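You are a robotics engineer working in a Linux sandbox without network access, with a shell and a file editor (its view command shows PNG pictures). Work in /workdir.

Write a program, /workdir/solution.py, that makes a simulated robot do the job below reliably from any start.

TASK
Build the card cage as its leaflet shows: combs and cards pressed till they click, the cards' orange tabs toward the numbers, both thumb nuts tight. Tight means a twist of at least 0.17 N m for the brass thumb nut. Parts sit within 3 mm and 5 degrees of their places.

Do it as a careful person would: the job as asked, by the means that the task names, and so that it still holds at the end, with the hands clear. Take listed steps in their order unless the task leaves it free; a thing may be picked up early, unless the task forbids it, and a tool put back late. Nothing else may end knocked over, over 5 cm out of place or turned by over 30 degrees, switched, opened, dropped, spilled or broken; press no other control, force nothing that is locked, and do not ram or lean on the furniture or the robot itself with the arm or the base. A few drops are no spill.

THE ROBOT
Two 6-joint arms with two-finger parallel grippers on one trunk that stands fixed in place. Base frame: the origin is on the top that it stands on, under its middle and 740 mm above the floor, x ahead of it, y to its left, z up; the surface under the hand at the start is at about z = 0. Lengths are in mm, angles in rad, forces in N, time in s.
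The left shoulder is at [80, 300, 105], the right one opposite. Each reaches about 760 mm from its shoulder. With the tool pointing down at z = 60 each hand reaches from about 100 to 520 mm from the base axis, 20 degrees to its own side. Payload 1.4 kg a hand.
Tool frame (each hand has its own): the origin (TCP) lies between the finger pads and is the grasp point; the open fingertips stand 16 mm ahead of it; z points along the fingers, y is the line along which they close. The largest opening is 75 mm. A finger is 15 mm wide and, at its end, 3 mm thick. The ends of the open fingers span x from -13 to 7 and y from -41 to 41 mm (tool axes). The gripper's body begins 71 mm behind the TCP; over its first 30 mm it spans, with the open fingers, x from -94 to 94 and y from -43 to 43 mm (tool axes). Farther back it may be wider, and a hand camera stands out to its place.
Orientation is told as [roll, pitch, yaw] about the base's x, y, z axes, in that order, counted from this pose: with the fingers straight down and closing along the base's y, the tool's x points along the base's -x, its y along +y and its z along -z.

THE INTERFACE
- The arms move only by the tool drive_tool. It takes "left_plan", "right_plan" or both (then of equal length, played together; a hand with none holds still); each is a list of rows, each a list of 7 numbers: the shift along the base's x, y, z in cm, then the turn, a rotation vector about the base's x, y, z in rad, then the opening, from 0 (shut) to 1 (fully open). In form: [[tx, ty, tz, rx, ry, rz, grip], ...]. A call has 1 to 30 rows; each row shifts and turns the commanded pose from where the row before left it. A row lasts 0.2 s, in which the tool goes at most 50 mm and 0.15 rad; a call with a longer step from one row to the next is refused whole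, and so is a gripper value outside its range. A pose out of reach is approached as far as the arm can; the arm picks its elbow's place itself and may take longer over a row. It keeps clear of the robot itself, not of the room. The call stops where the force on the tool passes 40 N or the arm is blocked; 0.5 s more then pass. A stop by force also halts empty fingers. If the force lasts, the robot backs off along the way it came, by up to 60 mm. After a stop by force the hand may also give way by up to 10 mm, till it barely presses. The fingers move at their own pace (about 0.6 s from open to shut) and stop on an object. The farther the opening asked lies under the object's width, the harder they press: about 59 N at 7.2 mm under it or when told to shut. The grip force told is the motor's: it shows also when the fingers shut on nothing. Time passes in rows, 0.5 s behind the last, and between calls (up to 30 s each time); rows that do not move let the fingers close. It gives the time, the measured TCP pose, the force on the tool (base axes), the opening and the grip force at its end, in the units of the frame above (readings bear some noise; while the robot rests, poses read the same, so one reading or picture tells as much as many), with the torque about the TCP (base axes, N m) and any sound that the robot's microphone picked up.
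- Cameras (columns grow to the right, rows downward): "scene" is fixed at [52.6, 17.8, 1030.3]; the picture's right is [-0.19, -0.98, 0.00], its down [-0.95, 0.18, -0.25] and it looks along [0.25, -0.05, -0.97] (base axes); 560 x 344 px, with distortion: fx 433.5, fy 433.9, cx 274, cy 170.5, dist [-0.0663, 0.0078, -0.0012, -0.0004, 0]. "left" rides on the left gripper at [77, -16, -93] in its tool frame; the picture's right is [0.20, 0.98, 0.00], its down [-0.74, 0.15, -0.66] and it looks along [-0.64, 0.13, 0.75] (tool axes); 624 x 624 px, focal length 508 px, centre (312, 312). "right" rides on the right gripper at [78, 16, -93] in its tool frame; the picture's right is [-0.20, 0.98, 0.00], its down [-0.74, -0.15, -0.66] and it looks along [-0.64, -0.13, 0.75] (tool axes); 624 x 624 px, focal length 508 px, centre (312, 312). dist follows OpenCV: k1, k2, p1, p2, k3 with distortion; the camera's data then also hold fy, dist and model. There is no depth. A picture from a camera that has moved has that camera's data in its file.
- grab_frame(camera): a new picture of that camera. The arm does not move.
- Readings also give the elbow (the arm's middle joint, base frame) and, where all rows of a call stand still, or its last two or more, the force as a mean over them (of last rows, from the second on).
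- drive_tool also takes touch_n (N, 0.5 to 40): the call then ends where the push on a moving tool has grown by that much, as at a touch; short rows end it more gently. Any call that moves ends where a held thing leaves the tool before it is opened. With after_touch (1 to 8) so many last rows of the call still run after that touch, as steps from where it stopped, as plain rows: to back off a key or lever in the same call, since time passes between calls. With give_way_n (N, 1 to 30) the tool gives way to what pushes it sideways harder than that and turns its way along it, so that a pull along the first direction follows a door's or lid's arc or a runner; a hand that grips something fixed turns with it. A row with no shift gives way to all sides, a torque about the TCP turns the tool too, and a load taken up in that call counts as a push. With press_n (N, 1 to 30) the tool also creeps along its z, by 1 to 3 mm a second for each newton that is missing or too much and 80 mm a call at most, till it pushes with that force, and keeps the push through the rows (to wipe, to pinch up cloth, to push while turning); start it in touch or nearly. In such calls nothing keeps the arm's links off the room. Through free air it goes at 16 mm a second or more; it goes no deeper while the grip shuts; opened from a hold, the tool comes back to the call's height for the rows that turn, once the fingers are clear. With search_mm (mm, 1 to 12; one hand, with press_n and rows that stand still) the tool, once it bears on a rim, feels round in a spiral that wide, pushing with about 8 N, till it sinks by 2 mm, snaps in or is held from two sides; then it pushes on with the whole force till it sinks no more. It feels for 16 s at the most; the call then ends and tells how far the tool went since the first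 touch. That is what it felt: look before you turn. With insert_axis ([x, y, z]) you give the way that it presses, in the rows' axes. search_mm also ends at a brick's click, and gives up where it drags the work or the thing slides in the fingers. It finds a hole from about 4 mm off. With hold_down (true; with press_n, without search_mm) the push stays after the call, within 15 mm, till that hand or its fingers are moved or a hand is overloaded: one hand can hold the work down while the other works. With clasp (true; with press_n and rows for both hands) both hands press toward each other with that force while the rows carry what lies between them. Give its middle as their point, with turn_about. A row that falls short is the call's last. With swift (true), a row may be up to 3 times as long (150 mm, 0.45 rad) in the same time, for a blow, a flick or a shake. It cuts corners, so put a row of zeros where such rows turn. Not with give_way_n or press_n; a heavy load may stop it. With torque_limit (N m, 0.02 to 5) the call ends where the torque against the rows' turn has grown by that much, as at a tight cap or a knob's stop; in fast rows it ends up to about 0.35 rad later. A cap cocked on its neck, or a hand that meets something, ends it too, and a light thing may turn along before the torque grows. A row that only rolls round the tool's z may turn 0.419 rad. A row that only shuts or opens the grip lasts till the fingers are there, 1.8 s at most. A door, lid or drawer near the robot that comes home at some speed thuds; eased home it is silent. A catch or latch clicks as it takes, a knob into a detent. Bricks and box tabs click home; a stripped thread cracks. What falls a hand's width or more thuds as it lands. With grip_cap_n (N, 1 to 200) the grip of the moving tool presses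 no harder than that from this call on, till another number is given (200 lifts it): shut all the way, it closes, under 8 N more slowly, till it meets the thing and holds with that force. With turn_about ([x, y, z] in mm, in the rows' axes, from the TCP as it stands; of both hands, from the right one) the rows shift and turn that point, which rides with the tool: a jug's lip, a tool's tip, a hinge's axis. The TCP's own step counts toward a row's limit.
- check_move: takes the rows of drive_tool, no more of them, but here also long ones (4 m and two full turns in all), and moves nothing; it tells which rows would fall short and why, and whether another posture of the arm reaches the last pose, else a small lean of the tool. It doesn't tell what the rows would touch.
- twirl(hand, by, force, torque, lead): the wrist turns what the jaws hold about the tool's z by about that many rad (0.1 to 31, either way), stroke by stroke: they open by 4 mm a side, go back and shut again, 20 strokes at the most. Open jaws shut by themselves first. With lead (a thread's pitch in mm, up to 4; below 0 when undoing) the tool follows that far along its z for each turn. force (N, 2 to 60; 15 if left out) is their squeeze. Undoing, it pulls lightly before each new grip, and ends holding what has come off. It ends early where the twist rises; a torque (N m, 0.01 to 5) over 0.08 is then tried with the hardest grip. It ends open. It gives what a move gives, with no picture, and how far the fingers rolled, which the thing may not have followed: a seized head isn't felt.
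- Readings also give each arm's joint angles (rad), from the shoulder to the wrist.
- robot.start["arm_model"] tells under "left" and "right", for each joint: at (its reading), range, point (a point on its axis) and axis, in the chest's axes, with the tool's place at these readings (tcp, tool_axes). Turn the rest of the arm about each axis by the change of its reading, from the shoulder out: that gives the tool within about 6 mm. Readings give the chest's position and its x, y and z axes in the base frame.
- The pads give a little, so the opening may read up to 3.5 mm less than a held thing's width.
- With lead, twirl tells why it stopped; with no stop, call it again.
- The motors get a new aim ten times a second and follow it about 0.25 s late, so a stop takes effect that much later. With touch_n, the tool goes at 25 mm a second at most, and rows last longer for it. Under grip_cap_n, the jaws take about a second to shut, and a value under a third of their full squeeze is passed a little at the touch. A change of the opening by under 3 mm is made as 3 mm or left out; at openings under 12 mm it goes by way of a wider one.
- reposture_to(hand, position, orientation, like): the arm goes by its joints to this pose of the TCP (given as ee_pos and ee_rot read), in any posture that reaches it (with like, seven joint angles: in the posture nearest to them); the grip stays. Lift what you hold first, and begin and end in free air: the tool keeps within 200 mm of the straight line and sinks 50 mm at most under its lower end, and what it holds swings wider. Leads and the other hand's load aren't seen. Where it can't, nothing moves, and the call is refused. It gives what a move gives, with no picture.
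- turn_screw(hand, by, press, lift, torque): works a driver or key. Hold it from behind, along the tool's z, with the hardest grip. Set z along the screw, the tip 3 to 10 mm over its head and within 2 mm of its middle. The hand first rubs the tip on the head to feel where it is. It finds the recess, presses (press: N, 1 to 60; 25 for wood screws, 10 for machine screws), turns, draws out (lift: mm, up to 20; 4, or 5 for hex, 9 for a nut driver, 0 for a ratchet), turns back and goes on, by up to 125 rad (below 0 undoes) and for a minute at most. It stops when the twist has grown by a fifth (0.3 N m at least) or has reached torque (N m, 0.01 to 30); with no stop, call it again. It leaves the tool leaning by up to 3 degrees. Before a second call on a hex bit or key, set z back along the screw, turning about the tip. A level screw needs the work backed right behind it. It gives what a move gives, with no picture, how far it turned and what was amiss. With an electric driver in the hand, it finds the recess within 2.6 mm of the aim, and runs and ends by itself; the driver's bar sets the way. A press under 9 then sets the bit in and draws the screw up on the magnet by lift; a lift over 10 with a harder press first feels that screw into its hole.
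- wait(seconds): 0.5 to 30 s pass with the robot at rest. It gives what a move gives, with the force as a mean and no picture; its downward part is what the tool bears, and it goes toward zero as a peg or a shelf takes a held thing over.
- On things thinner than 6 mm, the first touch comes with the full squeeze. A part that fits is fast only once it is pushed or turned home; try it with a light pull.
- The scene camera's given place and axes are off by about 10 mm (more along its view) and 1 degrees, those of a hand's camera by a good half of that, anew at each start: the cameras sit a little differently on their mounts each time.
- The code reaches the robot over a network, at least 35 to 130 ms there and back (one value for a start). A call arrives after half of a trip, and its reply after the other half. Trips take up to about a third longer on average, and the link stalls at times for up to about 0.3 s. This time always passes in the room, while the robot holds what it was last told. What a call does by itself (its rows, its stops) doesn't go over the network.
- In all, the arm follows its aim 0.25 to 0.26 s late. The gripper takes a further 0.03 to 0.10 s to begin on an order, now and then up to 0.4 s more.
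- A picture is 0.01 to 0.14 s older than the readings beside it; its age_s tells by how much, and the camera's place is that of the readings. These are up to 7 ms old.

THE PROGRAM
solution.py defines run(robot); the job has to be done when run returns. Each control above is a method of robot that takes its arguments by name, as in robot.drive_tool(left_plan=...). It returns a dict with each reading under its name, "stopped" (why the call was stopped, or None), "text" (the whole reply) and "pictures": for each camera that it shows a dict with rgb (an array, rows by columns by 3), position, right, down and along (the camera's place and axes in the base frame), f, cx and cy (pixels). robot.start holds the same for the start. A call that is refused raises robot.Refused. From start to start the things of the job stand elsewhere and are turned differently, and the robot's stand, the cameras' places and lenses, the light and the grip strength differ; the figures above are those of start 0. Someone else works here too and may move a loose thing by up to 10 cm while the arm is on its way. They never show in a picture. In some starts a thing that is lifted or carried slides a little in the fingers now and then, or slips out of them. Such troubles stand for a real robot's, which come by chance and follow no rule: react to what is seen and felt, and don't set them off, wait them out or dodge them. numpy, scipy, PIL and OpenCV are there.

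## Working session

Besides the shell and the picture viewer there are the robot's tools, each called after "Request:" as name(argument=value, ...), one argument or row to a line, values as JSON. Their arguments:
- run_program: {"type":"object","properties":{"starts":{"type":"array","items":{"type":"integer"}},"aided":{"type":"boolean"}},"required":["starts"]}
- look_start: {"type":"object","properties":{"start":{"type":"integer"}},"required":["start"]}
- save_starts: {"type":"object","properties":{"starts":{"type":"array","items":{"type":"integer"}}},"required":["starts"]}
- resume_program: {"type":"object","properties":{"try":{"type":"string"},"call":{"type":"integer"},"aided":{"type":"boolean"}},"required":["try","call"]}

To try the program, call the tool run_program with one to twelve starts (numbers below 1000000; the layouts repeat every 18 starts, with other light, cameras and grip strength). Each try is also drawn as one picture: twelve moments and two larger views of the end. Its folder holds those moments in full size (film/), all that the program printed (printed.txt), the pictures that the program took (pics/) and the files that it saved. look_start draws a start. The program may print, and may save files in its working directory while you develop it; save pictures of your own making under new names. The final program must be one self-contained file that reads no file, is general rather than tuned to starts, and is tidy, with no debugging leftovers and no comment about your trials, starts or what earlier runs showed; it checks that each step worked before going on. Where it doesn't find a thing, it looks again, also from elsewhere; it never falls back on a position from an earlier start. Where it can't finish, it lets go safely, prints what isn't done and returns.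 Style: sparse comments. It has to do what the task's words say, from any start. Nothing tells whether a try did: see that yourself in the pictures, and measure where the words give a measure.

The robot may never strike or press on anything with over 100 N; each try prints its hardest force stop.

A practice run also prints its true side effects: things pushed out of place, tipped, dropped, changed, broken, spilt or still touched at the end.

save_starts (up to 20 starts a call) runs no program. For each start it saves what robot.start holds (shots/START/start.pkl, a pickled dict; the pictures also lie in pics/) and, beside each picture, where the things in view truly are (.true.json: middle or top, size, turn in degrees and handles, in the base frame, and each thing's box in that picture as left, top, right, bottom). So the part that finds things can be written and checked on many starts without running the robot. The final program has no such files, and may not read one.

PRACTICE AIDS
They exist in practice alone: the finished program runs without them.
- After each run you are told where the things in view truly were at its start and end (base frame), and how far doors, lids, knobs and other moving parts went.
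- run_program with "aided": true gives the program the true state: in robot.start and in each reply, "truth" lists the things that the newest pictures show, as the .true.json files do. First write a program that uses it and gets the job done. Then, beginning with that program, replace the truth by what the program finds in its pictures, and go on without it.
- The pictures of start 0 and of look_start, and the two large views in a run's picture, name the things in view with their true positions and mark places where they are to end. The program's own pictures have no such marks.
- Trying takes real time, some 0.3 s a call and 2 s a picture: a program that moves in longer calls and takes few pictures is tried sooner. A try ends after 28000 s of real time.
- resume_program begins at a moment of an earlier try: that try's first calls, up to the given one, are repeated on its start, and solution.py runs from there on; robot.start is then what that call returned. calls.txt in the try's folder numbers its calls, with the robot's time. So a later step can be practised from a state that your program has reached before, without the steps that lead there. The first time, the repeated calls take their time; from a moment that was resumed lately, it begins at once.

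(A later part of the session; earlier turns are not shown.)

```bash
cd /workdir; cat lib/l_handle.py
```

```text
# ---------------------------------------------------------------- handling parts

IN_HAND = spread([2.5, .7, 2.5], [.02, .04, .02])
SLID = spread([9, 1, 7], [.03, .15, .03])
AT_REST = spread([3, 3, 1.5], [.02, .02, .03])
CREEP = spread([.4, .1, .4], [.002, .005, .002])


def watch(cell, *arms):
    """Looks at the part in work with some arms' cameras; tells whether any saw it."""
    return any([cell.sight(cell.observe(arm), cell.part) for arm in arms])


def tally(shape, M, views, others):
    """How many points of a shape's outline some views show about M, and how many they miss."""
    fits = [Fit(shape, M, CAMERA_DOUBT, [view], others, (9, 5, 3)) for view in views]
    return sum(fit.found for fit in fits), sum(fit.count - fit.found for fit in fits)


def better(shape, M, rivals, views, others):
    """The one of some rival poses in which a shape shows clearly better than at M; or None."""
    found, missed = tally(shape, M, views, others)
    merit, M = max(((np.subtract(*tally(shape, N, views, others)), N) for N in rivals), key=first)
    return M if merit > max(found - missed, 0) + max(12, .25 * (found + missed)) else None


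def slid_to(shape, M, tool, views, others):
    """Where a held shape shows clearly better than at M, having slid or swung between the pads; or None."""
    found, missed = tally(shape, M, views, others)
    if found > 3 * missed + 10:
        return None
    closing, axes = tool[:3, 1], np.kron(np.eye(2), tool[:3, :3])
    starts = [moved(M, by * unit(closing * closing[2] - UP)) for by in (0, 10, 20, 30)]
    starts += [pivot(rotv(by * closing), at(tool, FINGERTIP / 2)) @ M for by in (.25, -.25, .5, -.5)]
    poses = [refine(shape, N, axes @ spread([4, .7, 4], [.02, .1, .02]) @ axes.T, views, others)[1] for N in starts]
    return better(shape, M, poses, views, others)


def lose(cell, part):
    for arm in cell.arms:
        arm.held = None
    cell.things.remove(part)
    cell.part = None
    raise Trouble('the %s is not where it was' % part.name)


def inspect(cell, points, arms):
    """Close views of some points, from several sides."""
    middle, views = points.mean(0), []
    for arm in sorted(arms, key=lambda arm: -middle[1] * SIGN[arm.side]):
        while len(views) < 3 and (view := cell.glance(arm, points, 140 + norm(points - middle).max(), views)):
            views.append(view)
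    return views


def seek(cell, part):
    """Looks for a part round its last known place, and then all over the table."""
    cell.things, cell.part = [thing for thing in cell.things if thing is not part], None
    for arm in cell.arms:
        arm.park()
        arm.open(75)
    low, high = patch(cell, y=(-365, 420))
    rounds, views, best = [((low, high), 3), ((low, high), 5)], [], (0, None)
    size = norm(part.shape.high - part.shape.low) / 2

    def around(M, reach):
        middle = np.clip(at(M, part.shape.middle)[:2], low, high)
        return np.maximum(middle - reach, low), np.minimum(middle + reach, high)

    if part.M is not None:
        rounds = [(around(part.M, size + 70), 2), (around(part.M, size + 150), 3)] + rounds
    for k, (corners, times) in enumerate(rounds):
        quality, M = hunt(cell, part, cell.scan(*corners, times, views), *corners)
        if quality > .25:
            views += inspect(cell, at(M, part.shape.balls[::4, :3]), cell.arms)
            best = max(best, hunt(cell, part, views, *around(M, size + 40)), key=first)
        if best[0] > .66 - .08 * k:
            sunk = max(0, -at(best[1], part.shape.corners)[:, 2].min())
            part.M, part.fresh, part.doubtful = moved(best[1], sunk * UP), True, True
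            return cell.add(part)
    raise Trouble('the %s is nowhere to be seen' % part.name)


def examine(cell, part):
    """Holds a part up before the other hand's camera, to find anew how it sits in the fingers."""
    arm, part.doubtful = cell.holder(part), False
    arm.other.park()
    arm.other.open(75)
    arm.move(ik(arm.side, T(Rz(-.6 * SIGN[arm.side]) @ DOWN @ Ry(-.6), [250, 110 * SIGN[arm.side], 230])))
    views = [cell.observe(arm), *inspect(cell, at(part.M, part.shape.balls[::4, :3]), [arm.other])]
    reach = norm(part.shape.high - part.shape.low) / 2 + 25
    low, high = part.centre - reach, part.centre + reach
    quality, M = hunt(cell, part, views, low[:2], high[:2], np.arange(low[2], high[2], 4))
    pads = np.array([[*at(arm.tool, FINGERTIP / 2), 0]])
    if quality > .5 and box_distances(pads, [(M @ N, half) for N, half in part.shape.bulk]) < 12:
        if better(part.shape, part.M, [M], views, cell.scenery(part)) is not None:
            relabel(arm, inv(M) @ arm.tool)
    cell.focus(part, IN_HAND)
    locate(cell, arm)


def drag(cell, part):
    """Presses shut fingers on a fallen part and draws it toward the open table; tells whether there was a way to."""
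    way = None if stand_of(cell, part) else way_to_drag(cell, part)
    if not way:
        return False
    arm, tools = way
    arm.other.park()
    arm.open(0)
    arm.move(arm.solve(moved(tools[0], LIFT * UP)))
    planned = part.centre
    cell.focus(part, AT_REST)
    watch(cell, arm)
    tools = [moved(tool, part.centre - planned) for tool in tools]
    arm.glide(moved(tools[0], 10 * UP))
    arm.settle(moved(tools[0], 10 * UP))
    if arm.glide(moved(tools[0], -10 * UP), 2, touch_n=5)['stopped']:
        for _ in range(2):
            arm.push(8, at(arm.tool, FINGERTIP))
    height, swept = gap(arm.tool, tools[0])[2], []
    for tool in tools[3::3] + tools[-1:] * 2:
        stopped = arm.glide(moved(tool, height * UP), 5, touch_n=16)['stopped']
        swept.append(moved(part.M, gap(arm.tool, tools[0])[:3] * (1, 1, 0)))
        if stopped:
            break
    for _ in range(3):
        arm.push(0, at(arm.tool, FINGERTIP))
    arm.glide(moved(arm.tool, LIFT * UP))
    boxes = [(M @ N, half) for M in swept for N, half in part.shape.bulk]
    shifted = [part] + [thing for thing in cell.things if thing.kind is NUTS and thing is not part and not thing.done
                        and box_distances(np.array([[*thing.centre, 0]]), boxes) < 18]
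    course = [part.centre + gap(tool, tools[0])[:3] for tool in tools]
    part.M, part.misses = swept[len(swept) // 2], []
    for thing in shifted:
        seek(cell, thing)
    part.snags += course[norm(course - part.centre).argmin() + 2:][:1]
    return True


def gripping(arm, hold):
    return max(.2, hold.width - 5) < arm.width < hold.width + 5


def check_grip(cell, arm):
    if not gripping(arm, arm.hold):
        lose(cell, arm.held)


def locate(cell, *eyes):
    """Finds anew how a held part sits between the fingers."""
    part, arm = cell.part, cell.holder(cell.part)
    check_grip(cell, arm)
    cell.cov[PART, PART] += CREEP
    views = [cell.observe(eye) for eye in eyes]
    if (M := slid_to(part.shape, part.M, arm.tool, views, cell.scenery(part))) is not None:
        relabel(arm, inv(M) @ arm.tool)
        cell.focus(part, IN_HAND)
    if any([cell.sight(view, part) for view in views]):
        return True
    cell.focus(part, IN_HAND)
    return any([cell.sight(view, part) for view in views])


def reach_for(cell, part, hold):
    """Brings open fingers round a part, guided by their camera, and shuts them."""
    arm, stand, planned = hold.arm, stand_of(cell, part), part.M

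    def goal(away=0):
        return back(part.M @ hold.G @ hold.askew, away)

    def advance(away, step):
        stopped = arm.glide(goal(away), step, touch_n=12)['stopped']
        if stopped and gap(goal(away), arm.tool)[:3] @ arm.tool[:3, 2] > 2.5:
            raise Trouble('the hand met something')

    part.misses.append((arm, goal()))
    arm.open(hold.width + hold.spare)
    arm.move(arm.solve(goal(APPROACH)))
    if cell.holder(part):
        cell.forget(arm.slack, spread(4, .012))
    else:
        cell.focus(part, AT_REST)
    trusted, part.fresh = part.fresh or cell.holder(part), False
    seen = watch(cell, arm)
    if not (seen or trusted) or not cell.holder(part) and norm(gap(part.M, planned)[:3]) > 12:
        lose(cell, part)
    if stand:
        stand.M = part.M
    advance(18, 5)
    arm.settle(goal(18))
    if not (watch(cell, arm) or seen) and cell.holder(part) and len(part.misses) < 3:
        raise Trouble('the other hand does not see the %s' % part.name)
    arm.settle(goal(18), 1)
    advance(1.5, 4)
    arm.settle(goal(), 1, tries=2)
    if hold.width > EDGEWISE and arm.glide(goal(-8), 1.5, touch_n=6)['stopped']:
        for _ in range(2):
            arm.push(6, at(arm.tool, FINGERTIP))
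    arm.shut(25 if hold.width > EDGEWISE else 200)


def seize(cell, part, hold):
    arm = hold.arm
    arm.other.park()
    reach_for(cell, part, hold)
    if not gripping(arm, hold):
        lose(cell, part)
    deeper = at(inv(part.M @ hold.G), arm.tool[:3, 3])[2] * (hold.width > EDGEWISE)
    arm.held, arm.hold, arm.G, part.home = part, hold, hold.G @ T(p=deeper * UP), part.M
    cell.focus(part, IN_HAND)


def take(cell, part, hold):
    arm, height = hold.arm, rise(cell, part)
    seize(cell, part, hold)
    part.clicked = False
    arm.glide(moved(arm.tool, 12 * UP), 3)
    arm.glide(moved(arm.tool, (height - 12) * UP))
    locate(cell, arm)
    part.misses, part.snags, part.tries = [], [], 0


def let_go(arm, spare):
    arm.held = None
    arm.open(arm.hold.width + spare)
    withdraw(arm, APPROACH)


def withdraw(arm, by):
    """Backs the fingers off as far as the arm can, up to some length."""
    for length in (by, by * .7, by * .4):
        if ease(arm, [back(arm.tool, length)], -.02):
            arm.glide(back(arm.tool, 10), 3)
            arm.glide(back(arm.tool, length - 10))
            return


def hand_over(cell, part, q, hold):
    giver, taker = cell.holder(part), hold.arm
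    taker.park()
    giver.move(q)
    locate(cell, giver)
    reach_for(cell, part, hold)
    if not gripping(taker, hold):
        raise Trouble('the other hand missed the %s' % part.name)
    taker.held, taker.hold, taker.G, part.misses = part, hold, hold.G, []
    let_go(giver, 20)
    giver.park()
    cell.focus(part, IN_HAND)
    locate(cell, taker)


def relabel(arm, G):
    """Counts a held part as the likeness of itself that G holds."""
    arm.G, arm.held.M = G, arm.tool @ inv(G)


def relax(arm, force=3):
    """Leaves just a light, straight push on a held part."""
    for _ in range(4):
        arm.push(force, arm.held.centre)
        if norm(arm.force - force * UP) < 5:
            break


def set_down(cell, part, starts, preferred=()):
    """Puts a part on the open table, picking it up first if need be: in a steady pose, or else as it comes."""
    def ending(hold, place):
        return best_hold(hold.arm, part, place, Grasp(0, hold.G, hold.width), LIFT, (14, 8))

    starts = (starts or ways_to_take(cell, part, 2))[:4]
    if not starts:
        raise Trouble('no hand gets at the %s' % part.name)
    steady = [*preferred, *free_places(cell, part, part.kind.lies)]
    if not cell.holder(part):
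        take(cell, part, next((hold for place in steady for hold in starts if ending(hold, place)), starts[0]))
    hold, = first_holds(cell, part)
    arm, M = hold.arm, T(DOWN @ Ry(-.2)) @ inv(hold.G)
    lowest = min(at(M, part.shape.corners)[:, 2].min(), -19)
    rough = free_places(cell, part, [moved(M, -at(M, part.shape.middle) * (1, 1, 0) - lowest * UP)])
    for k, place in enumerate(steady + rough):
        if end := ending(hold, place):
            break
    else:
        raise Trouble('no place for the %s' % part.name)
    relabel(arm, end.G)
    arm.move(arm.solve(moved(place, 30 * UP) @ arm.G))
    locate(cell, arm)
    arm.settle(moved(place, 20 * UP) @ arm.G)
    arm.glide(moved(place, -3 * UP) @ arm.G, 3, touch_n=7)
    relax(arm)
    let_go(arm, end.spare)
    part.M, part.hemmed = T(place[:3, :3], [*part.M[:2, 3], place[2, 3]]), None
    if k >= len(steady):
        seek(cell, part)


def fetch(cell, part, goal):
    """Gets a part into a hand that can put it at a goal; gives that arm."""
    for _ in range(10):
        arm = cell.holder(part)
        if arm and part.doubtful:
            examine(cell, part)
        starts, dear = first_holds(cell, part), 6 - 1.5 * len(part.misses)
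        if part.kind is NUTS:  # it tips over when dragged
            starts, dear = starts or ways_to_take(cell, part, len(NUTS.likes)), np.inf
        if not arm and all(hold.cost > dear for hold in starts) and drag(cell, part):
            continue
        way = None if arm and part.tries > 2 else plan(cell, part, starts, goal)
        if not way:
            set_down(cell, part, starts)
        elif not arm:
            take(cell, part, way.first)
        elif way.meeting:
            hand_over(cell, part, *way.meeting)
        else:
            relabel(arm, way.last.G)
            arm.hold = way.last
            return arm
    raise Trouble('no hold on the %s will do' % part.name)


def recover(cell):
    """Frees both hands after a mishap."""
    for arm in cell.arms:
        if arm.held and not gripping(arm, arm.hold):
            with contextlib.suppress(Trouble):
                lose(cell, arm.held)
    for arm in sorted(cell.arms, key=lambda arm: bool(arm.held)):
        with contextlib.suppress(Trouble):
            if arm.held:
                arm.held.doubtful = True
                for _ in range(6):
                    if arm.clearance([arm.q], load=arm.load).min() < 10:
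                        arm.glide(moved(arm.tool, 20 * UP), 4, touch_n=20)
            elif arm.clearance([arm.q]).min() < 12:
                if not arm.grip:
                    arm.open(arm.width + 10)
                withdraw(arm, APPROACH)
```

```bash
cd /workdir; cat lib/m_job.py; cat dev/drop.py; cat dev/lg
```

```text
# ---------------------------------------------------------------- the job

FORCES = (10, 16, 22, 26, 30, 34, 37, 40, 46)
TIGHT, LEAD = .3, .8


def offset(part, goal):
    """How far a part is beside a goal, and how far above it."""
    d = at(inv(goal) @ part.M, part.kind.points) - part.kind.points
    return norm(d[:, :2]).max(), d[:, 2].mean()


def seated(part, goal):
    """Whether a part is home in its seat; counts it as the likeness nearest to it."""
    part.M = min((part.M @ like for like in part.kind.likes), key=lambda M: norm(gap(M, goal)[3:]))
    beside, above = offset(part, goal)
    upright = part.M[:3, 2] @ goal[:3, 2] > np.cos(.1)
    return beside < 3 and above < part.kind.seated and upright and part.clicked >= part.kind.clicks


def second_eye(cell, arm, part, goal, tools):
    """Sets the other arm's camera to watch a part and its seat from the side; gives the arms that see them."""
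    def alike(C, q):
        return 2 * abs(C[:3, 2] @ mine) + 2 * (part.tries - 1) * RNG.random()

    corners, mine = box(*zip(part.shape.low, part.shape.high)), arm.camera(arm.q)[:3, 2]
    rim = at(cell.cage.M, box((-48, 48), (-108, 108), [36]))
    points = np.vstack([at(part.M, corners), at(goal, corners[1::2]), rim])
    aimed = cell.aim(arm.other, points, 200, alike, ignore=[part], passing=[arm.solve(tool) for tool in tools])
    return [arm.other, arm] if aimed else [arm]


def follow(cell, eyes):
    if not locate(cell, *eyes):
        raise Trouble('the %s is not to be seen in the hand' % cell.part.name)


def line_up(cell, eyes, goal, within):
    arm = eyes[-1]
    for k in range(7):
        beside, above = offset(arm.held, goal)
        if beside < within * (1 + k / 8) and abs(above) < 2.2:
            return
        arm.glide(goal @ arm.G, 4, **({'touch_n': 10} if above > 5 else {}))
        arm.settle(goal @ arm.G, .6, at(inv(arm.G), arm.held.kind.points), 3)
        follow(cell, eyes)
    raise Trouble('the %s does not line up' % arm.held.name)


def enter(cell, eyes, goal):
    """Lowers a held part into its seat, centring it again where it meets a rim; tells whether it got in."""
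    arm, part, misses = eyes[-1], cell.part, 0
    for _ in range(8):
        height = max(-3, offset(part, goal)[1] - 32)
        arm.glide(moved(goal, height * UP) @ arm.G, 2.5, touch_n=8)
        follow(cell, eyes)
        beside, above = offset(part, goal)
        if above > part.kind.caught or beside > part.kind.play:
            misses += 1
            if misses == 3:
                return False
            arm.settle(moved(goal, (above - .3) * UP) @ arm.G, .5, at(inv(arm.G), part.kind.points), 3)
        elif above < 7.5:
            break
    return offset(part, goal)[1] < part.kind.caught


def press(arm):
    """Pushes a held part down ever harder, till it clicks; a slanting grip would cock it, so that only starts it."""
    part = arm.held
    for force in FORCES[:1] if lean(arm.tool) > .55 else FORCES:
        if part.clicked or arm.push(force, at(part.M, np.mean(part.kind.points, 0)))['stopped']:
            break


def release(cell, eyes, goal):
    """Lets go of the part in work and looks where it stays."""
    arm, part = eyes[-1], cell.part
    relax(arm)
    let_go(arm, arm.hold.spare)
    views, others = [cell.observe(eye) for eye in eyes], cell.scenery(part)
    poses = [goal] + [moved(goal, max(0, offset(part, goal)[1]) * UP)] * (not part.clicked)
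    part.M = max(poses, key=lambda M: np.subtract(*tally(part.shape, M, views, others)))
    for doubt in (spread(1.5, .015), spread(4, .08)):
        cell.focus(part, doubt)
        if any([cell.sight(view, part) for view in views]) or part.clicked:
            return
    lose(cell, part)


def insert(cell, arm, goal):
    """Carries a held part to its seat, puts it in, lets go and checks it."""
    part, kind = arm.held, arm.held.kind
    hover = moved(goal, (kind.stages[0][0] + 10) * UP)
    arm.other.park()
    arm.other.open(75)
    arm.move(arm.solve(hover @ arm.G))
    eyes = second_eye(cell, arm, part, goal, [goal @ arm.G, back(goal @ arm.G, APPROACH)])
    cell.focus(part, SLID)
    follow(cell, eyes)
    room = room_for(arm, part, [arm.solve(moved(goal, 2 * UP) @ arm.G)], arm.width)
    if room < .5 or not ease(arm, [goal @ arm.G, hover @ arm.G], 0):
        raise Trouble('the %s has slid in the fingers' % part.name)
    for attempt in range(4):
        aim = moved(goal, RNG.normal(0, .3 * attempt, 3) * (1, 1, 0))
        for height, within in kind.stages[-1 if attempt else 0:]:
            line_up(cell, eyes, moved(aim, height * UP), within)
        if enter(cell, eyes, aim):
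            break
        arm.glide(moved(arm.tool, 5 * UP), 3)
    else:
        raise Trouble('the %s does not go in' % part.name)
    if kind.clicks:
        press(arm)
    else:
        relax(arm, 7)
    release(cell, eyes, goal)


def stroke(arm, nut, holds, hard):
    """Turns a nut briskly under a light grip, or slowly to the full twist; tells whether the twist ended it."""
    G = holds[0].G
    arm.settle(nut.M @ G, 1)
    arm.shut(200 if hard else 12)
    if not gripping(arm, holds[0]):
        raise Trouble('the fingers missed the nut')
    start, span = arm.tool @ inv(G), (len(holds) - 1) * 2 * PI / 48
    angles = np.linspace(0, min(span, .6), 30) if hard else np.linspace(0, span, len(holds))
    qs = [arm.solve(moved(start, -(LEAD * a / 2 / PI + .5) * UP) @ T(Rz(-a)) @ G) for a in angles]
    ended = arm.play(qs, torque_limit=TIGHT if hard else .12)['stopped'] or hard and arm.torque @ UP > TIGHT
    arm.open(holds[0].width + 10)
    return bool(ended)


def tighten(cell, nut, goal):
    """Runs a nut down its stud till it is snug, and then tightens it till it twice withstands the full twist."""
    nut.M = moved(goal, offset(nut, goal)[1] * UP)
    holds = turning_holds(cell, nut)
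    arm, ended = holds[0].arm, 0
    arm.hold = holds[0]
    arm.other.park()
    arm.open(holds[0].width + 12)
    arm.move(arm.solve(back(nut.M @ holds[0].G, APPROACH)))
    cell.observe(arm)
    arm.glide(back(nut.M @ holds[0].G, 18))
    for k in range(30 + 600 // len(holds)):
        if k % 3 == 0 or ended == 1:
            cell.focus(nut, spread([.5, .5, 1.5], .005))
            watch(cell, arm)
            nut.M = moved(goal, max(0, offset(nut, goal)[1]) * UP)
        ended = ended + 1 if stroke(arm, nut, holds, ended > 0) else 0
        if ended == 3:
            break
        behind = [hold for hold in holds if gap(arm.tool, nut.M @ hold.G)[5] < .05]
        arm.play([arm.solve(nut.M @ hold.G) for hold in holds[len(behind) - 1::-1]])
    withdraw(arm, APPROACH)
    if ended < 3 or offset(nut, goal)[1] > 2.5:
        raise Trouble('the nut does not get tight')


def choose(cell, spares, goals):
    """The one of some like parts that had best go in first."""
    def cost(order):
        places, total = [part.M for part in order], 0
        for part, goal in zip(order, goals):
            way = plan(cell, part, first_holds(cell, part), goal)
            total, part.M = total + (way.cost if way else 20), goal
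        for part, M in zip(order, places):
            part.M = M
        return total

    known = [part for part in spares if part in cell.things]
    return min(itertools.permutations(known), key=cost)[0] if len(known) > 1 else (known or spares)[0]


def rescue_nuts(cell):
    """Moves nuts into the open that the growing cage would shut in."""
    for nut in [thing for thing in cell.things if thing.kind is NUTS]:
        if nut.hemmed is None:
            nut.hemmed = hemmed_in(cell, nut)
        if nut.hemmed > 3 and (starts := [hold for hold in first_holds(cell, nut) if hold.cost < nut.hemmed - 1]):
            set_down(cell, nut, starts)


def persist(cell, action, attempts=10):
    for left in range(attempts)[::-1]:
        try:
            return action()
        except (Trouble, cell.robot.Refused) as trouble:
            recover(cell)
            if not left:
                raise Trouble(trouble) from None
            print('trying again:', trouble)


def fit(cell, part, goal):
    """Gets a part into its seat, from wherever it is."""
    if part not in cell.things:
        seek(cell, part)
        if seated(part, goal):
            return
    arm = fetch(cell, part, goal)
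    part.tries += 1
    insert(cell, arm, goal)
    if not seated(part, goal):
        raise Trouble('the %s is not home yet' % part.name)


def do_step(cell, parts, k):
    name, shape, kind, seat = STEPS[k]
    if kind in (COMBS, CARD_KIND):
        with contextlib.suppress(Trouble):
            persist(cell, lambda: rescue_nuts(cell), 3)
    goals = [cell.cage.M @ step[3] for step in STEPS[k:] if step[0] == name]
    part = choose(cell, [part for part in parts if part.name == name and not part.done], goals)
    persist(cell, lambda: fit(cell, part, goals[0]))
    if kind is NUTS:
        persist(cell, lambda: tighten(cell, part, goals[0]), 3)
    part.M, part.done, cell.part = goals[0], True, None
    if kind is COMBS:
        cell.things.remove(part)
        cell.cage.shape = cell.cage.shape.joined(shape, seat)


def run(robot):
    cell, k = Cell(robot), 0
    try:
        parts = explore(cell)
        for k in range(len(STEPS)):
            do_step(cell, parts, k)
    except (Trouble, robot.Refused) as trouble:
        print('Stopped: %s. Not done: %s.' % (trouble, ', '.join(step[0] for step in STEPS[k:])))
    for arm in cell.arms:
        with contextlib.suppress(Trouble, robot.Refused):
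            if arm.held:
                set_down(cell, arm.held, first_holds(cell, arm.held), [arm.held.home])
        with contextlib.suppress(Trouble, robot.Refused):
            arm.park()
# drops each part once on its way (practice only)
DROP = dict(rng=np.random.default_rng(int(time.time() * 1000) % 100000 + os.getpid()), armed=None, odds=.35)
_take, _move = take, Arm.move
def take(cell, part, hold):
    _take(cell, part, hold)
    if not getattr(part, 'dropped', 0) and DROP['rng'].random() < DROP['odds']: DROP['armed'] = part
    part.dropped = 1
def dropping_play(self, qs, rest=0, free=False, **options):
    part = DROP['armed']
    if not (free and part and self.held is part): return play(self, qs, rest, free, **options)
    DROP['armed'] = None
    k = DROP['rng'].integers(1, len(qs) + 1)
    poses = [self.reading] + [fk(self.side, q) for q in qs[:k + 2]]
    rows = [[*(d[:3] / 10), *d[3:], 0. if i < k - 1 else min(1, (self.width + 14) / 75)] for i, d in enumerate(map(gap, poses[1:], poses))]
    for i in range(0, len(rows), 30): self.call('drive_tool', **{self.side + '_plan': np.array(rows[i:i + 30], float).tolist()})
    part.M = self.pose(qs[k - 1]) @ inv(self.G); M = part.M
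    self.glide(moved(self.tool, 25 * UP)) if ease(self, [moved(self.tool, 25 * UP)]) else None
    self.shut(); part.M = M
    say('DROPPED', part.name, 'row', k, 'of', len(qs), part.centre.round())
    raise Trouble('dropped')
Arm.play = dropping_play
def tighten(cell, nut, goal): pass
_rescue = rescue_nuts
def rescue_nuts(cell):
    DROP['odds'], odds = 0, DROP['odds']
    try: _rescue(cell)
    finally:
        DROP['odds'] = odds
        for p in cell.things: p.dropped = 0
#!/bin/bash
# lg RUN [from-regex] [to-regex]
sed -n "/${2:-.}/,/${3:-^ZZZ}/p" /workdir/runs/$1/dev.txt | sed 's/stopped in row \([0-9]*\).*asked;[^]]*\]/touch \1/' | grep -v "^    refine\|^> reach_for\|^< reach_for\|^> fit\|^< fit\|^> recover" | cut -c1-${W:-160}
```

```bash
cd /workdir; cat lib/e_vision.py lib/f_find.py
```

```text
# ---------------------------------------------------------------- pictures

def camera_pose(picture):
    axes = np.array([picture['right'], picture['down'], picture['along']]).T
    return T(Rotation.from_matrix(axes).as_matrix(), picture['position'])


class View:
    """A picture with its camera's pose; `covers` are the (shape, pose) pairs of the robot that hide part of it."""

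    def __init__(self, picture, C, white, covers=()):
        self.picture, self.C, self.white, self.covers = picture, C, white, list(covers)
        self.f, self.c = picture['f'], np.array([picture['cx'], picture['cy']]) - .5
        raw = cv2.GaussianBlur(picture['rgb'].astype(np.float32), (0, 0), .7)
        glare = (ramp(raw.max(-1), 243, 253) * ramp(raw.min(-1), 200, 220))[..., None]
        self.rgb = np.float32((1 - glare) * raw / white + glare * (raw / white).mean(-1, keepdims=True) * GLARE)
        self.size = np.array(self.rgb.shape[1::-1])

    @property
    def eye(self):
        return self.C[:3, 3]

    def project(self, X):
        local = (X - self.eye) @ self.C[:3, :3]
        return local[..., :2] / np.maximum(local[..., 2:], 1) * self.f + self.c

    def rays(self, U):
        flat = (np.asarray(U, float) - self.c) / self.f
        return unit(np.concatenate([flat, np.ones_like(flat[..., :1])], -1)) @ self.C[:3, :3].T

    def sample(self, U):
        U = U.astype(np.float32)
        return cv2.remap(self.rgb, U[..., 0], U[..., 1], cv2.INTER_LINEAR, borderMode=cv2.BORDER_REPLICATE)

    def tones(self):
        return tone(cv2.resize(self.rgb, None, fx=.5, fy=.5, interpolation=cv2.INTER_AREA))

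    def within(self, U, rim=3):
        return ((U > rim) & (U < self.size - 1 - rim)).all(-1)


def cast(things, eye, D):
    far, colour = np.full(len(D), np.inf), np.full(len(D), NOTHING)
    for shape, M in things:
        t, code = shape.cast(at(inv(M), eye), D @ M[:3, :3])
        hit = t < far
        far[hit], colour[hit] = t[hit], code[hit]
    return far, colour


def outline(view, shape, M, others):
    """The points of a shape's outline that a view should show, their normals, and the colours on both sides."""
    eye = unit(at(inv(M), view.eye) - shape.P)
    d1, d2, mark = (eye * shape.n1).sum(1), (eye * shape.n2).sum(1), shape.outside >= 0
    X = at(M, shape.P)
    U = view.project(X)
    i = np.nonzero(np.where(mark, d1 > .3, (d1 - shape.sheen) * (d2 - shape.sheen) < 0) & view.within(U, 4))[0]
    X, U, mark = X[i], U[i], mark[i]
    if not len(i):
        return i, U, i, i
    N = unit(view.project(X + .3 * shape.tangent[i] @ M[:3, :3].T) - U)[:, ::-1] * [-1, 1]
    out = np.where(mark[:, None], shape.n2[i], shape.n1[i] + shape.n2[i]) @ M[:3, :3].T
    N *= np.where(((view.project(X + .1 * out) - U) * N).sum(1) < 0, -1, 1)[:, None]
    rays = view.rays(np.vstack([U + k * N for k in (0, -1.5, 1.5, 3)]))
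    far, colour = (a.reshape(4, -1) for a in cast([(shape, M), *others, *view.covers], view.eye, rays))
    distance = norm(X - view.eye)
    outside = np.where(mark, shape.outside[i], colour[2])
    ok = (far[0] > distance - .7) & (far[2:] > distance - 4).all(0) & (colour[:2] != HIDDEN).all(0)
    ok &= mark | (colour[1] == shape.inside[i]) & (outside != shape.inside[i])
    return i[ok], N[ok], shape.inside[i][ok], np.where(outside == CODE['paper'], 0, np.maximum(outside, 0))[ok]


def edges(view, U, N, inside, outside, reach):
    """For each point, the offsets along its normal and how much each looks like the expected edge."""
    t = np.arange(-reach - 3, reach + 4)
    line = U[:, None] + t[:, None] * N[:, None]
    P = sum(view.sample(line + k * (N[:, ::-1] * [1, -1])[:, None]) for k in (-1.2, 0, 1.2)) / 3
    g = norm(P[:, :-2] - P[:, 2:])
    a, b, c = g[:, 1:-3], g[:, 2:-2], g[:, 3:-1]
    before, after = (P[:, :-6] + P[:, 1:-5]) / 2, (P[:, 6:] + P[:, 5:-1]) / 2
    q = np.zeros_like(b)
    for k, m in set(zip(inside, outside)):
        rows = (inside == k) & (outside == m)
        inner, outer = tone(before[rows]), tone(after[rows])
        behind = np.maximum(likeness(m, outer), .5 * ramp(outer[2], .35, .2))
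        glint = .5 * ramp((before[rows] * view.white).max(-1), 235, 250) * (k == CODE['brass'])
        q[rows] = np.maximum(likeness(k, inner), glint) * behind * (1 - .8 * likeness(k, outer) * (k != CODE['other']))
    q *= (b >= a) & (b > c) & view.within(line[:, 3:-3], 2)
    faint = .012 + .03 * P[:, 3:-3].mean(-1)
    return t[3:-3] + np.clip(.5 * (a - c) / np.minimum(a - 2 * b + c, -1e-6), -.5, .5), q * b * b / (b * b + faint ** 2)


class Fit:
    """A shape's pose from its edges in some views, with M0 and cov as what was known before."""

    def __init__(self, shape, M0, cov, views, others=(), reach=(12, 6, 3), start=None):
        M, W0 = M0 if start is None else start, np.linalg.inv(cov)
        for R in reach:
            data = []
            for view in views:
                i, N, inside, outside = outline(view, shape, M, others)
                if len(i) > 2:
                    U = view.project(at(M, shape.P[i]))
                    data.append((view, shape.P[i], N, U, *edges(view, U, N, inside, outside, R)))
            for sigma in np.maximum(R * np.array([.7, .5, .35, .25, .17]), .7):
                H, g, self.found, self.count = W0.copy(), -W0 @ gap(M, M0), 0, 0
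                for view, P, N, U, t, q in data:
                    X = at(M, P)
                    V = view.project(X)
                    r = t - ((V - U) * N).sum(1)[:, None]
                    w = q * np.exp(-.5 * (r / sigma) ** 2)
                    r, w = (w * r).sum(1) / (w.sum(1) + 1e-9), w.sum(1) / (w.sum(1) + .15)
                    G = np.stack([((view.project(X + .1 * e) - V) * N).sum(1) * 10 for e in np.eye(3)], 1)
                    J = np.hstack([G, np.cross(X - M[:3, 3], G)])
                    weighted = J.T * w / (1.5 ** 2 + (sigma / 2) ** 2)
                    H += weighted @ J
                    g += weighted @ r
                    self.found += (w > .5).sum()
                    self.count += len(w)
                M = nudge(M, np.linalg.solve(H, g))
        self.M, self.cov, self.share = M, np.linalg.inv(H), self.found / max(self.count, 1)


def shifts(shape, M, view, others, radius, most=1):
    """The picture shifts, within a radius, that best lay a shape's outline on edges."""
    i, N, inside, outside = outline(view, shape, M, others)
    if len(i) < 6:
        return [np.zeros(2)]
    q = edges(view, view.project(at(M, shape.P[i])), N, inside, outside, int(radius * 1.42) + 2)[1]
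    q = cv2.GaussianBlur(cv2.dilate(q, np.ones((1, 3))), (0, 1), 2)
    S = np.array(list(itertools.product(range(-radius, radius + 1, 2), repeat=2)), float)
    score = q[np.arange(len(i)), np.rint(S @ N.T).astype(int) + q.shape[1] // 2].mean(1)
    best = []
    for _ in range(most):
        best.append(S[score.argmax()])
        score[norm(S - best[-1]) < 12] = 0
    return best


def slid(M, shape, view, pixels):
    """M moved across a view by so many pixels."""
    depth = (at(M, shape.middle) - view.eye) @ view.C[:3, 2]
    return moved(M, view.C[:3, :2] @ (pixels / view.f) * depth)


def search(shape, M, cov, view, others):
    """The best fit in one view, looked for as widely as the doubt about the pose asks."""
    def merit(fit):
        return fit.found - (fit.count - fit.found + gap(fit.M, M) @ np.linalg.solve(cov, gap(fit.M, M))) / 2

    doubt = np.sqrt(cov.diagonal()[:3].sum()) * view.f / norm(at(M, shape.middle) - view.eye)
    fits = [Fit(shape, M, cov, [view], others, (9, 5, 3))]
    if doubt > 7:
        starts = [slid(M, shape, view, s) for s in shifts(shape, M, view, others, int(min(80, doubt * 2)), 4)]
        starts += [starts[0] @ T(p=[0, y, 0]) for y in (PITCH, -PITCH) if doubt > 30 and shape.high[1] > 100]
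        fits += [Fit(shape, M, cov, [view], others, (16, 9, 5, 3), start) for start in starts]
    return max(fits, key=merit)


def table_white(views):
    """The colour of the lit table top in front of the robot."""
    grid, found = box(np.arange(60, 330, 6), np.arange(-340, 340, 6), [0]), []
    for view in views:
        U = view.project(grid)
        free = view.within(U) & np.isinf(cast(view.covers, view.eye, unit(grid - view.eye))[0])
        found += list(view.picture['rgb'][tuple(np.rint(U[free]).astype(int).T[::-1])] + .1)
    value = np.mean(found, 1)
    hues = np.array(found) / value[:, None]
    return hues[(norm(hues - np.median(hues, 0)) < .05) & (value > 60)].mean(0) * np.percentile(value, 65)


# ---------------------------------------------------------------- finding things

GRID, COARSE = 2.5, 156
CAMERA_DOUBT = spread(2.2, .008)


def refine(shape, M, cov, views, others):
    """Fits a shape in the views that show it best, each with its own camera error; gives share found and pose."""
    def worth(view):
        U = view.project(at(M, shape.P[outline(view, shape, M, others)[0]]))
        return len(U) * np.linalg.det(np.cov(U.T) + np.eye(2)) ** .3 if len(U) > 8 else 0

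    near = [view for view in views if view.within(view.project(at(M, shape.corners[::3]))).any()]
    fits = []
    for view in sorted(near, key=worth, reverse=True)[:6]:
        if fits and worth(view) == 0:
            break
        S = cov + CAMERA_DOUBT
        fits.append(fit := search(shape, M, S, view, others))
        if fit.share > .5:
            gain = cov @ np.linalg.inv(S)
            M, cov = nudge(M, gain @ gap(fit.M, M)), cov - gain @ (S - fit.cov) @ gain.T
    shares = sorted(fit.found / (fit.count + 3) for fit in fits) or [0]
    return np.average(shares, weights=np.linspace(1, 2, len(shares))), M


class Plan:
    """A patch of the table seen from above: maps of how well some views agree on a colour at a height."""

    def __init__(self, views, low, high, scenery):
        self.views, self.low, self.known = views, np.array(low, float), {}
        self.size = tuple(((np.array(high) - low) / GRID).astype(int)[::-1])
        self.ground = np.stack(np.meshgrid(*map(np.arange, self.size))[::-1], -1) * GRID + self.low
        for view in views:
            self.known[view] = (np.full(COARSE ** 2, np.inf), np.full(COARSE ** 2, NOTHING))
            self.cover(view.covers, [view])
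        self.cover(scenery)

    def cover(self, things, views=None):
        """Notes known things, which hide what lies behind them and explain their own colour."""
        self.layers = {}
        shares = (np.stack(np.meshgrid(np.arange(COARSE), np.arange(COARSE)), -1).reshape(-1, 2) + .5) / COARSE
        for view in views or self.views:
            far, colour = cast(things, view.eye, view.rays(shares * view.size - .5))
            nearest, colours = self.known[view]
            colours[far < nearest] = colour[far < nearest]
            np.minimum(nearest, far, out=nearest)

    def layer(self, code, z):
        if (code, z) not in self.layers:
            X, total, weight = np.dstack([self.ground, np.full(self.size[::-1], z)]).astype(np.float32), 0, .5
            for view in self.views:
                far, colour = (a.reshape(COARSE, -1) for a in self.known[view])
                explained = np.isin(colour, (code, HIDDEN, CODE['paper']))
                far = cv2.erode(np.where(explained, 0, np.minimum(far, 900)).astype(np.float32), np.ones((3, 3)))
                U = ((view.project(X) + .5) / view.size).astype(np.float32)
                like, far = (cv2.remap(a, U * len(a) - .5, None, cv2.INTER_LINEAR)
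                             for a in (likeness(code, view.tones).astype(np.float32), far))
                distance = norm(X - view.eye)
                trust = (distance < far + 9) * ramp(distance, 750, 250)
                total, weight = total + trust * like, weight + trust
            self.layers[code, z] = (total / weight).astype(np.float32)
        return self.layers[code, z]

    def candidates(self, shape, rest, turns, most, taken=()):
        """The best poses, with their scores, for a shape that rests in a given way and is turned by one of `turns`."""
        corners = at(rest, shape.corners)
        low, high = corners.min(0), corners.max(0)
        reach = np.arange(-(n := int(norm(corners[:, :2]).max() / GRID) + 5), n + 1) * GRID
        slices = []
        for share in (.6,) if high[2] - low[2] < 25 else (.3, .6, .93):
            z = round(low[2] + share * (high[2] - low[2]))
            X = at(inv(rest), box(reach, reach, [z]))
            masks = {}
            for E, code, _, _ in shape.parts:
                masks[code] = masks.get(code, False) | ((X @ E[:, :3].T + E[:, 3]).max(1) < 1.4).reshape(len(reach), -1)
            for code, mask in masks.items():
                if code > 0 and code != CODE['grey'] and mask.any():
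                    inner, outer = (cv2.dilate(np.float32(mask), np.ones((k, k))) for k in (3, 9))
                    kernel = mask / mask.sum() - .6 * (outer - inner) / (outer - inner).sum()
                    slices.append((self.layer(code, z), np.float32(kernel)))
        scores = []
        for turn in turns:
            A = cv2.getRotationMatrix2D((n, n), np.degrees(turn), 1)
            turned = [(layer, cv2.warpAffine(kernel, A, kernel.shape)) for layer, kernel in slices]
            scores.append(sum(cv2.filter2D(layer, -1, kernel, borderType=cv2.BORDER_CONSTANT)
                              for layer, kernel in turned) / len(slices))
        best, turn, found = np.max(scores, 0), np.argmax(scores, 0), []
        for M, half in taken:
            best[(np.abs((self.ground - M[:2, 3]) @ M[:2, :2]) < half).all(-1)] = 0
        for _ in range(most):
            spot = np.unravel_index(best.argmax(), best.shape)
            found.append((best[spot], T(Rz(turns[turn[spot]]), [*self.ground[spot], 0]) @ rest))
            best[norm(self.ground - self.ground[spot]) < 10 + n * GRID * .4] = 0
        return found

    def evidence(self, view, codes):
        """Maps of how much each pixel speaks for some colours rather than for what is known, and of the free depth."""
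        size = view.tones[0].shape
        far, colour = (cv2.resize(np.float32(a).reshape(COARSE, -1), size, interpolation=0) for a in self.known[view])
        expected = np.zeros(size)
        for code in set(np.unique(colour).astype(int)) - {NOTHING}:
            like = 1 if code in (HIDDEN, CODE['paper']) else likeness(code, view.tones)
            expected = np.maximum(expected, like * cv2.dilate(np.uint8(colour == code), np.ones((7, 7))))
        likes = [likeness(code, view.tones) for code in codes]
        maps = [cv2.GaussianBlur(np.float32(like - np.maximum(expected, 1 - like)), (0, 0), 1.5) for like in likes]
        far[[0, -1]] = far[:, [0, -1]] = 0
        return np.array(maps), far

    def poses(self, shape, levels, most):
        """The best poses for a shape that may lie or lean in any way, with the area in mm² that speaks for each."""
        points, normals, codes = shape.skin
        main, body = codes[0], points[codes == codes[0]]
        middle = (body.min(0) + body.max(0)) / 2
        points = points - middle
        codes, channel = np.unique(codes, return_inverse=True)
        evidence = {view: self.evidence(view, codes) for view in self.views}
        corners = box(*zip(shape.low, shape.high)) - middle

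        def score(R, p):
            p[:, 2] = np.maximum(p[:, 2], -(R[:, 2] @ corners.T).min(1) - 3)
            total = np.zeros(len(R))
            for view, (maps, far) in evidence.items():
                i = np.nonzero(view.within(view.project(p), -150))[0]
                distance = norm(p[i] - view.eye)
                facing = np.float32(np.einsum('ni,nij->nj', unit(view.eye - p[i]), R[i])) @ normals.T
                x, y, z = (np.float32(R[i].transpose(0, 2, 1) @ axis) @ points.T
                           + np.float32((p[i] - view.eye) @ axis)[:, None] for axis in view.C[:3, :3].T)
                scale = np.float32(view.f / 2) / np.maximum(z, 1)
                u, v = (np.clip(a * scale + np.float32(c / 2), 0, len(far) - 1).astype(int)
                        for a, c in zip((x, y), view.c))
                seen = (facing > 0) & (x * x + y * y + z * z < (far[v, u] + 4) ** 2)
                total[i] += (maps[channel, v, u] * facing * seen).sum(1) * ramp(distance, 750, 250)
            return total

        def tilts(sizes):
            return Rotation.from_rotvec(RNG.normal(size=(len(sizes), 3)) * sizes[:, None]).as_matrix()

        n, volume = 24000, np.float64([self.layer(main, z) for z in levels]).ravel() + 1e-3
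        seeds = [RNG.choice(len(odds), n // 2, p=odds / odds.sum()) for odds in (volume ** 2, volume ** 6)]
        level, spot = np.divmod(np.ravel(seeds), np.prod(self.size))
        p = np.c_[self.ground.reshape(-1, 2)[spot], levels[level]]
        R = Rotation.from_rotvec(RNG.uniform(-PI, PI, (n, 1)) * UP).as_matrix() @ tilts(RNG.random(n) ** 2 * .7)
        R = R @ Rotation.create_group('O').as_matrix()[RNG.integers(24, size=n)]
        best, flips = score(R, p), Rotation.create_group('D2').as_matrix()
        for most_kept, rounds, size in ((2000, 15, 14), (500, 60, 9), (160, 150, 6)):
            cells = collections.defaultdict(itertools.count)
            keep = [k for k in np.argsort(-best) if next(cells[tuple(p[k] // 30)]) < most_kept / 12][:most_kept]
            R, p, best, n = R[keep], p[keep], best[keep], len(keep)
            for k in range(rounds):
                sizes = size * RNG.random(n) ** 1.5
                flip = flips[RNG.integers(4, size=n) * (k % 3 == 0)]
                S = tilts(sizes / norm(points).max() * RNG.uniform(0, 2, n)) @ R @ flip
                q = p + RNG.normal(size=(n, 3)) * (sizes * RNG.random(n))[:, None]
                gained = (new := score(S, q)) > best
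                R[gained], p[gained], best[gained] = S[gained], q[gained], new[gained]
        found = []
        for k in np.argsort(-best):
            M = T(R[k], p[k]) @ T(p=-middle)
            if all(norm(at(M, shape.skin[0])[:, None] - at(N, shape.skin[0])).min(1).mean() > 7 for _, N in found):
                found.append((best[k], M))
        return found[:most]
```

```bash
cd /workdir; for s in 126 127 128 130 133 134 138 143; do echo "== $s"; grep -n "PRINT\|DROPPED" runs/054_start$s/dev.txt | cut -c1-130 | head -50; done
```

```text
== 126
152:PRINT trying again: the comb is not home yet
191:PRINT trying again: the comb is not home yet
239:PRINT trying again: the comb is not home yet
266:PRINT trying again: the comb has slid in the fingers
333:PRINT trying again: the comb does not line up
395:DROPPED comb row 4 of 6 [ 389. -109.   85.]
404:PRINT trying again: dropped
538:DROPPED red card row 15 of 18 [398. -51. 148.]
545:PRINT trying again: dropped
642:DROPPED black card row 6 of 11 [400.  -1. 160.]
649:PRINT trying again: dropped
801:PRINT trying again: the other hand does not see the black card
950:PRINT trying again: the green card is not home yet
1190:PRINT trying again: the yellow card is not home yet
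1254:DROPPED white card row 7 of 11 [ 434. -210.  176.]
1261:PRINT trying again: dropped
1350:DROPPED pillar row 2 of 13 [ 319. -270.  136.]
1359:PRINT trying again: dropped
== 127
133:DROPPED comb row 9 of 14 [263. -33. 175.]
140:PRINT trying again: dropped
246:PRINT trying again: the comb is not where it was
290:DROPPED comb row 7 of 14 [291. -12. 209.]
296:PRINT trying again: dropped
463:DROPPED black card row 7 of 12 [411.   7. 177.]
470:PRINT trying again: dropped
662:PRINT trying again: the black card does not line up
745:DROPPED green card row 7 of 14 [416.  79. 165.]
752:PRINT trying again: dropped
956:PRINT trying again: the blue card is not home yet
1077:PRINT trying again: the yellow card is not home yet
1239:DROPPED pillar row 3 of 8 [ 322. -270.  157.]
1246:PRINT trying again: dropped
1291:PRINT trying again: the other hand does not see the pillar
1312:PRINT trying again: the other hand does not see the pillar
1382:DROPPED bar row 3 of 11 [201. -54. 129.]
1390:PRINT trying again: dropped
1503:DROPPED nut row 11 of 23 [ 293. -280.  218.]
1510:PRINT trying again: dropped
== 128
220:PRINT trying again: stopped on the way: stopped in row 9 (right hand): the held thing left the tool; the commanded pose is now
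258:PRINT trying again: the red card is not where it was
381:DROPPED black card row 5 of 12 [397.  81. 170.]
388:PRINT trying again: dropped
500:PRINT trying again: the black card is not home yet
727:PRINT trying again: the blue card is not home yet
835:PRINT trying again: the yellow card is not home yet
913:PRINT trying again: the nut is not where it was
926:DROPPED white card row 8 of 11 [ 425. -150.  157.]
934:PRINT trying again: dropped
998:PRINT trying again: no hand gets at the white card
1006:PRINT trying again: no hand gets at the white card
1014:PRINT trying again: no hand gets at the white card
1081:PRINT trying again: no hand gets at the white card
1089:PRINT trying again: no hand gets at the white card
1097:PRINT trying again: no hand gets at the white card
1105:PRINT trying again: no hand gets at the white card
1113:PRINT trying again: no hand gets at the white card
1121:PRINT Stopped: no hand gets at the white card. Not done: white card, pillar, pillar, bar, nut, nut.
== 130
179:DROPPED comb row 16 of 17 [358.  -5. 187.]
186:PRINT trying again: dropped
360:DROPPED black card row 3 of 12 [377. 131. 161.]
368:PRINT trying again: dropped
539:DROPPED green card row 4 of 13 [ 421. -228.  178.]
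547:PRINT trying again: dropped
580:PRINT trying again: the green card is not where it was
754:PRINT trying again: the yellow card is not home yet
822:DROPPED white card row 4 of 12 [ 434. -272.  177.]
830:PRINT trying again: dropped
863:PRINT trying again: stopped on the way: stopped in row 8 (right hand): the held thing left the tool; the commanded pose is now
1111:PRINT trying again: the white card is not home yet
1295:DROPPED nut row 1 of 8 [299. -23.  69.]
1303:PRINT trying again: dropped
== 133
300:DROPPED green card row 13 of 14 [414. -35.  95.]
308:PRINT trying again: dropped
535:PRINT trying again: the blue card is not home yet
632:PRINT trying again: the yellow card is not home yet
714:DROPPED pillar row 6 of 13 [372. -89. 152.]
721:PRINT trying again: dropped
797:DROPPED pillar row 11 of 11 [ 420. -183.  146.]
804:PRINT trying again: dropped
849:PRINT trying again: the other hand does not see the pillar
880:PRINT trying again: the other hand does not see the pillar
915:DROPPED bar row 7 of 11 [334. -10. 133.]
923:PRINT trying again: dropped
1045:DROPPED nut row 3 of 28 [ 288. -352.   70.]
1053:PRINT trying again: dropped
1089:PRINT trying again: the nut is not where it was
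== 134
132:DROPPED comb row 20 of 28 [ 397. -188.  300.]
139:PRINT trying again: dropped
723:PRINT trying again: no hold on the comb will do
1239:PRINT trying again: no hold on the comb will do
== 138
126:DROPPED comb row 2 of 13 [ 133. -127.  102.]
134:PRINT trying again: dropped
258:DROPPED comb row 4 of 23 [289. -66. 180.]
265:PRINT trying again: dropped
353:PRINT trying again: the hand met something
512:DROPPED green card row 2 of 15 [403. 211. 130.]
520:PRINT trying again: dropped
666:DROPPED blue card row 10 of 14 [360. -73. 162.]
673:PRINT trying again: dropped
854:PRINT trying again: the yellow card is not home yet
916:DROPPED white card row 6 of 12 [ 434. -217.  177.]
923:PRINT trying again: dropped
1093:DROPPED pillar row 7 of 13 [384. -61. 157.]
1100:PRINT trying again: dropped
1172:PRINT trying again: the other hand does not see the pillar
1210:PRINT trying again: the other hand does not see the pillar
1327:DROPPED bar row 8 of 10 [397. -56. 130.]
1335:PRINT trying again: dropped
1418:DROPPED nut row 1 of 23 [ 309. -352.   71.]
1426:PRINT trying again: dropped
1499:DROPPED nut row 12 of 20 [ 348. -110.  292.]
1505:PRINT trying again: dropped
== 143
215:DROPPED red card row 16 of 17 [422.  24.  95.]
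223:PRINT trying again: dropped
329:PRINT trying again: the red card is not home yet
549:PRINT trying again: the blue card is not home yet
749:PRINT trying again: the yellow card is not home yet
845:DROPPED pillar row 3 of 13 [ 309. -165.  110.]
854:PRINT trying again: dropped
973:PRINT trying again: the bar is not where it was
1061:DROPPED nut row 11 of 14 [381.  50. 156.]
1068:PRINT trying again: dropped
```

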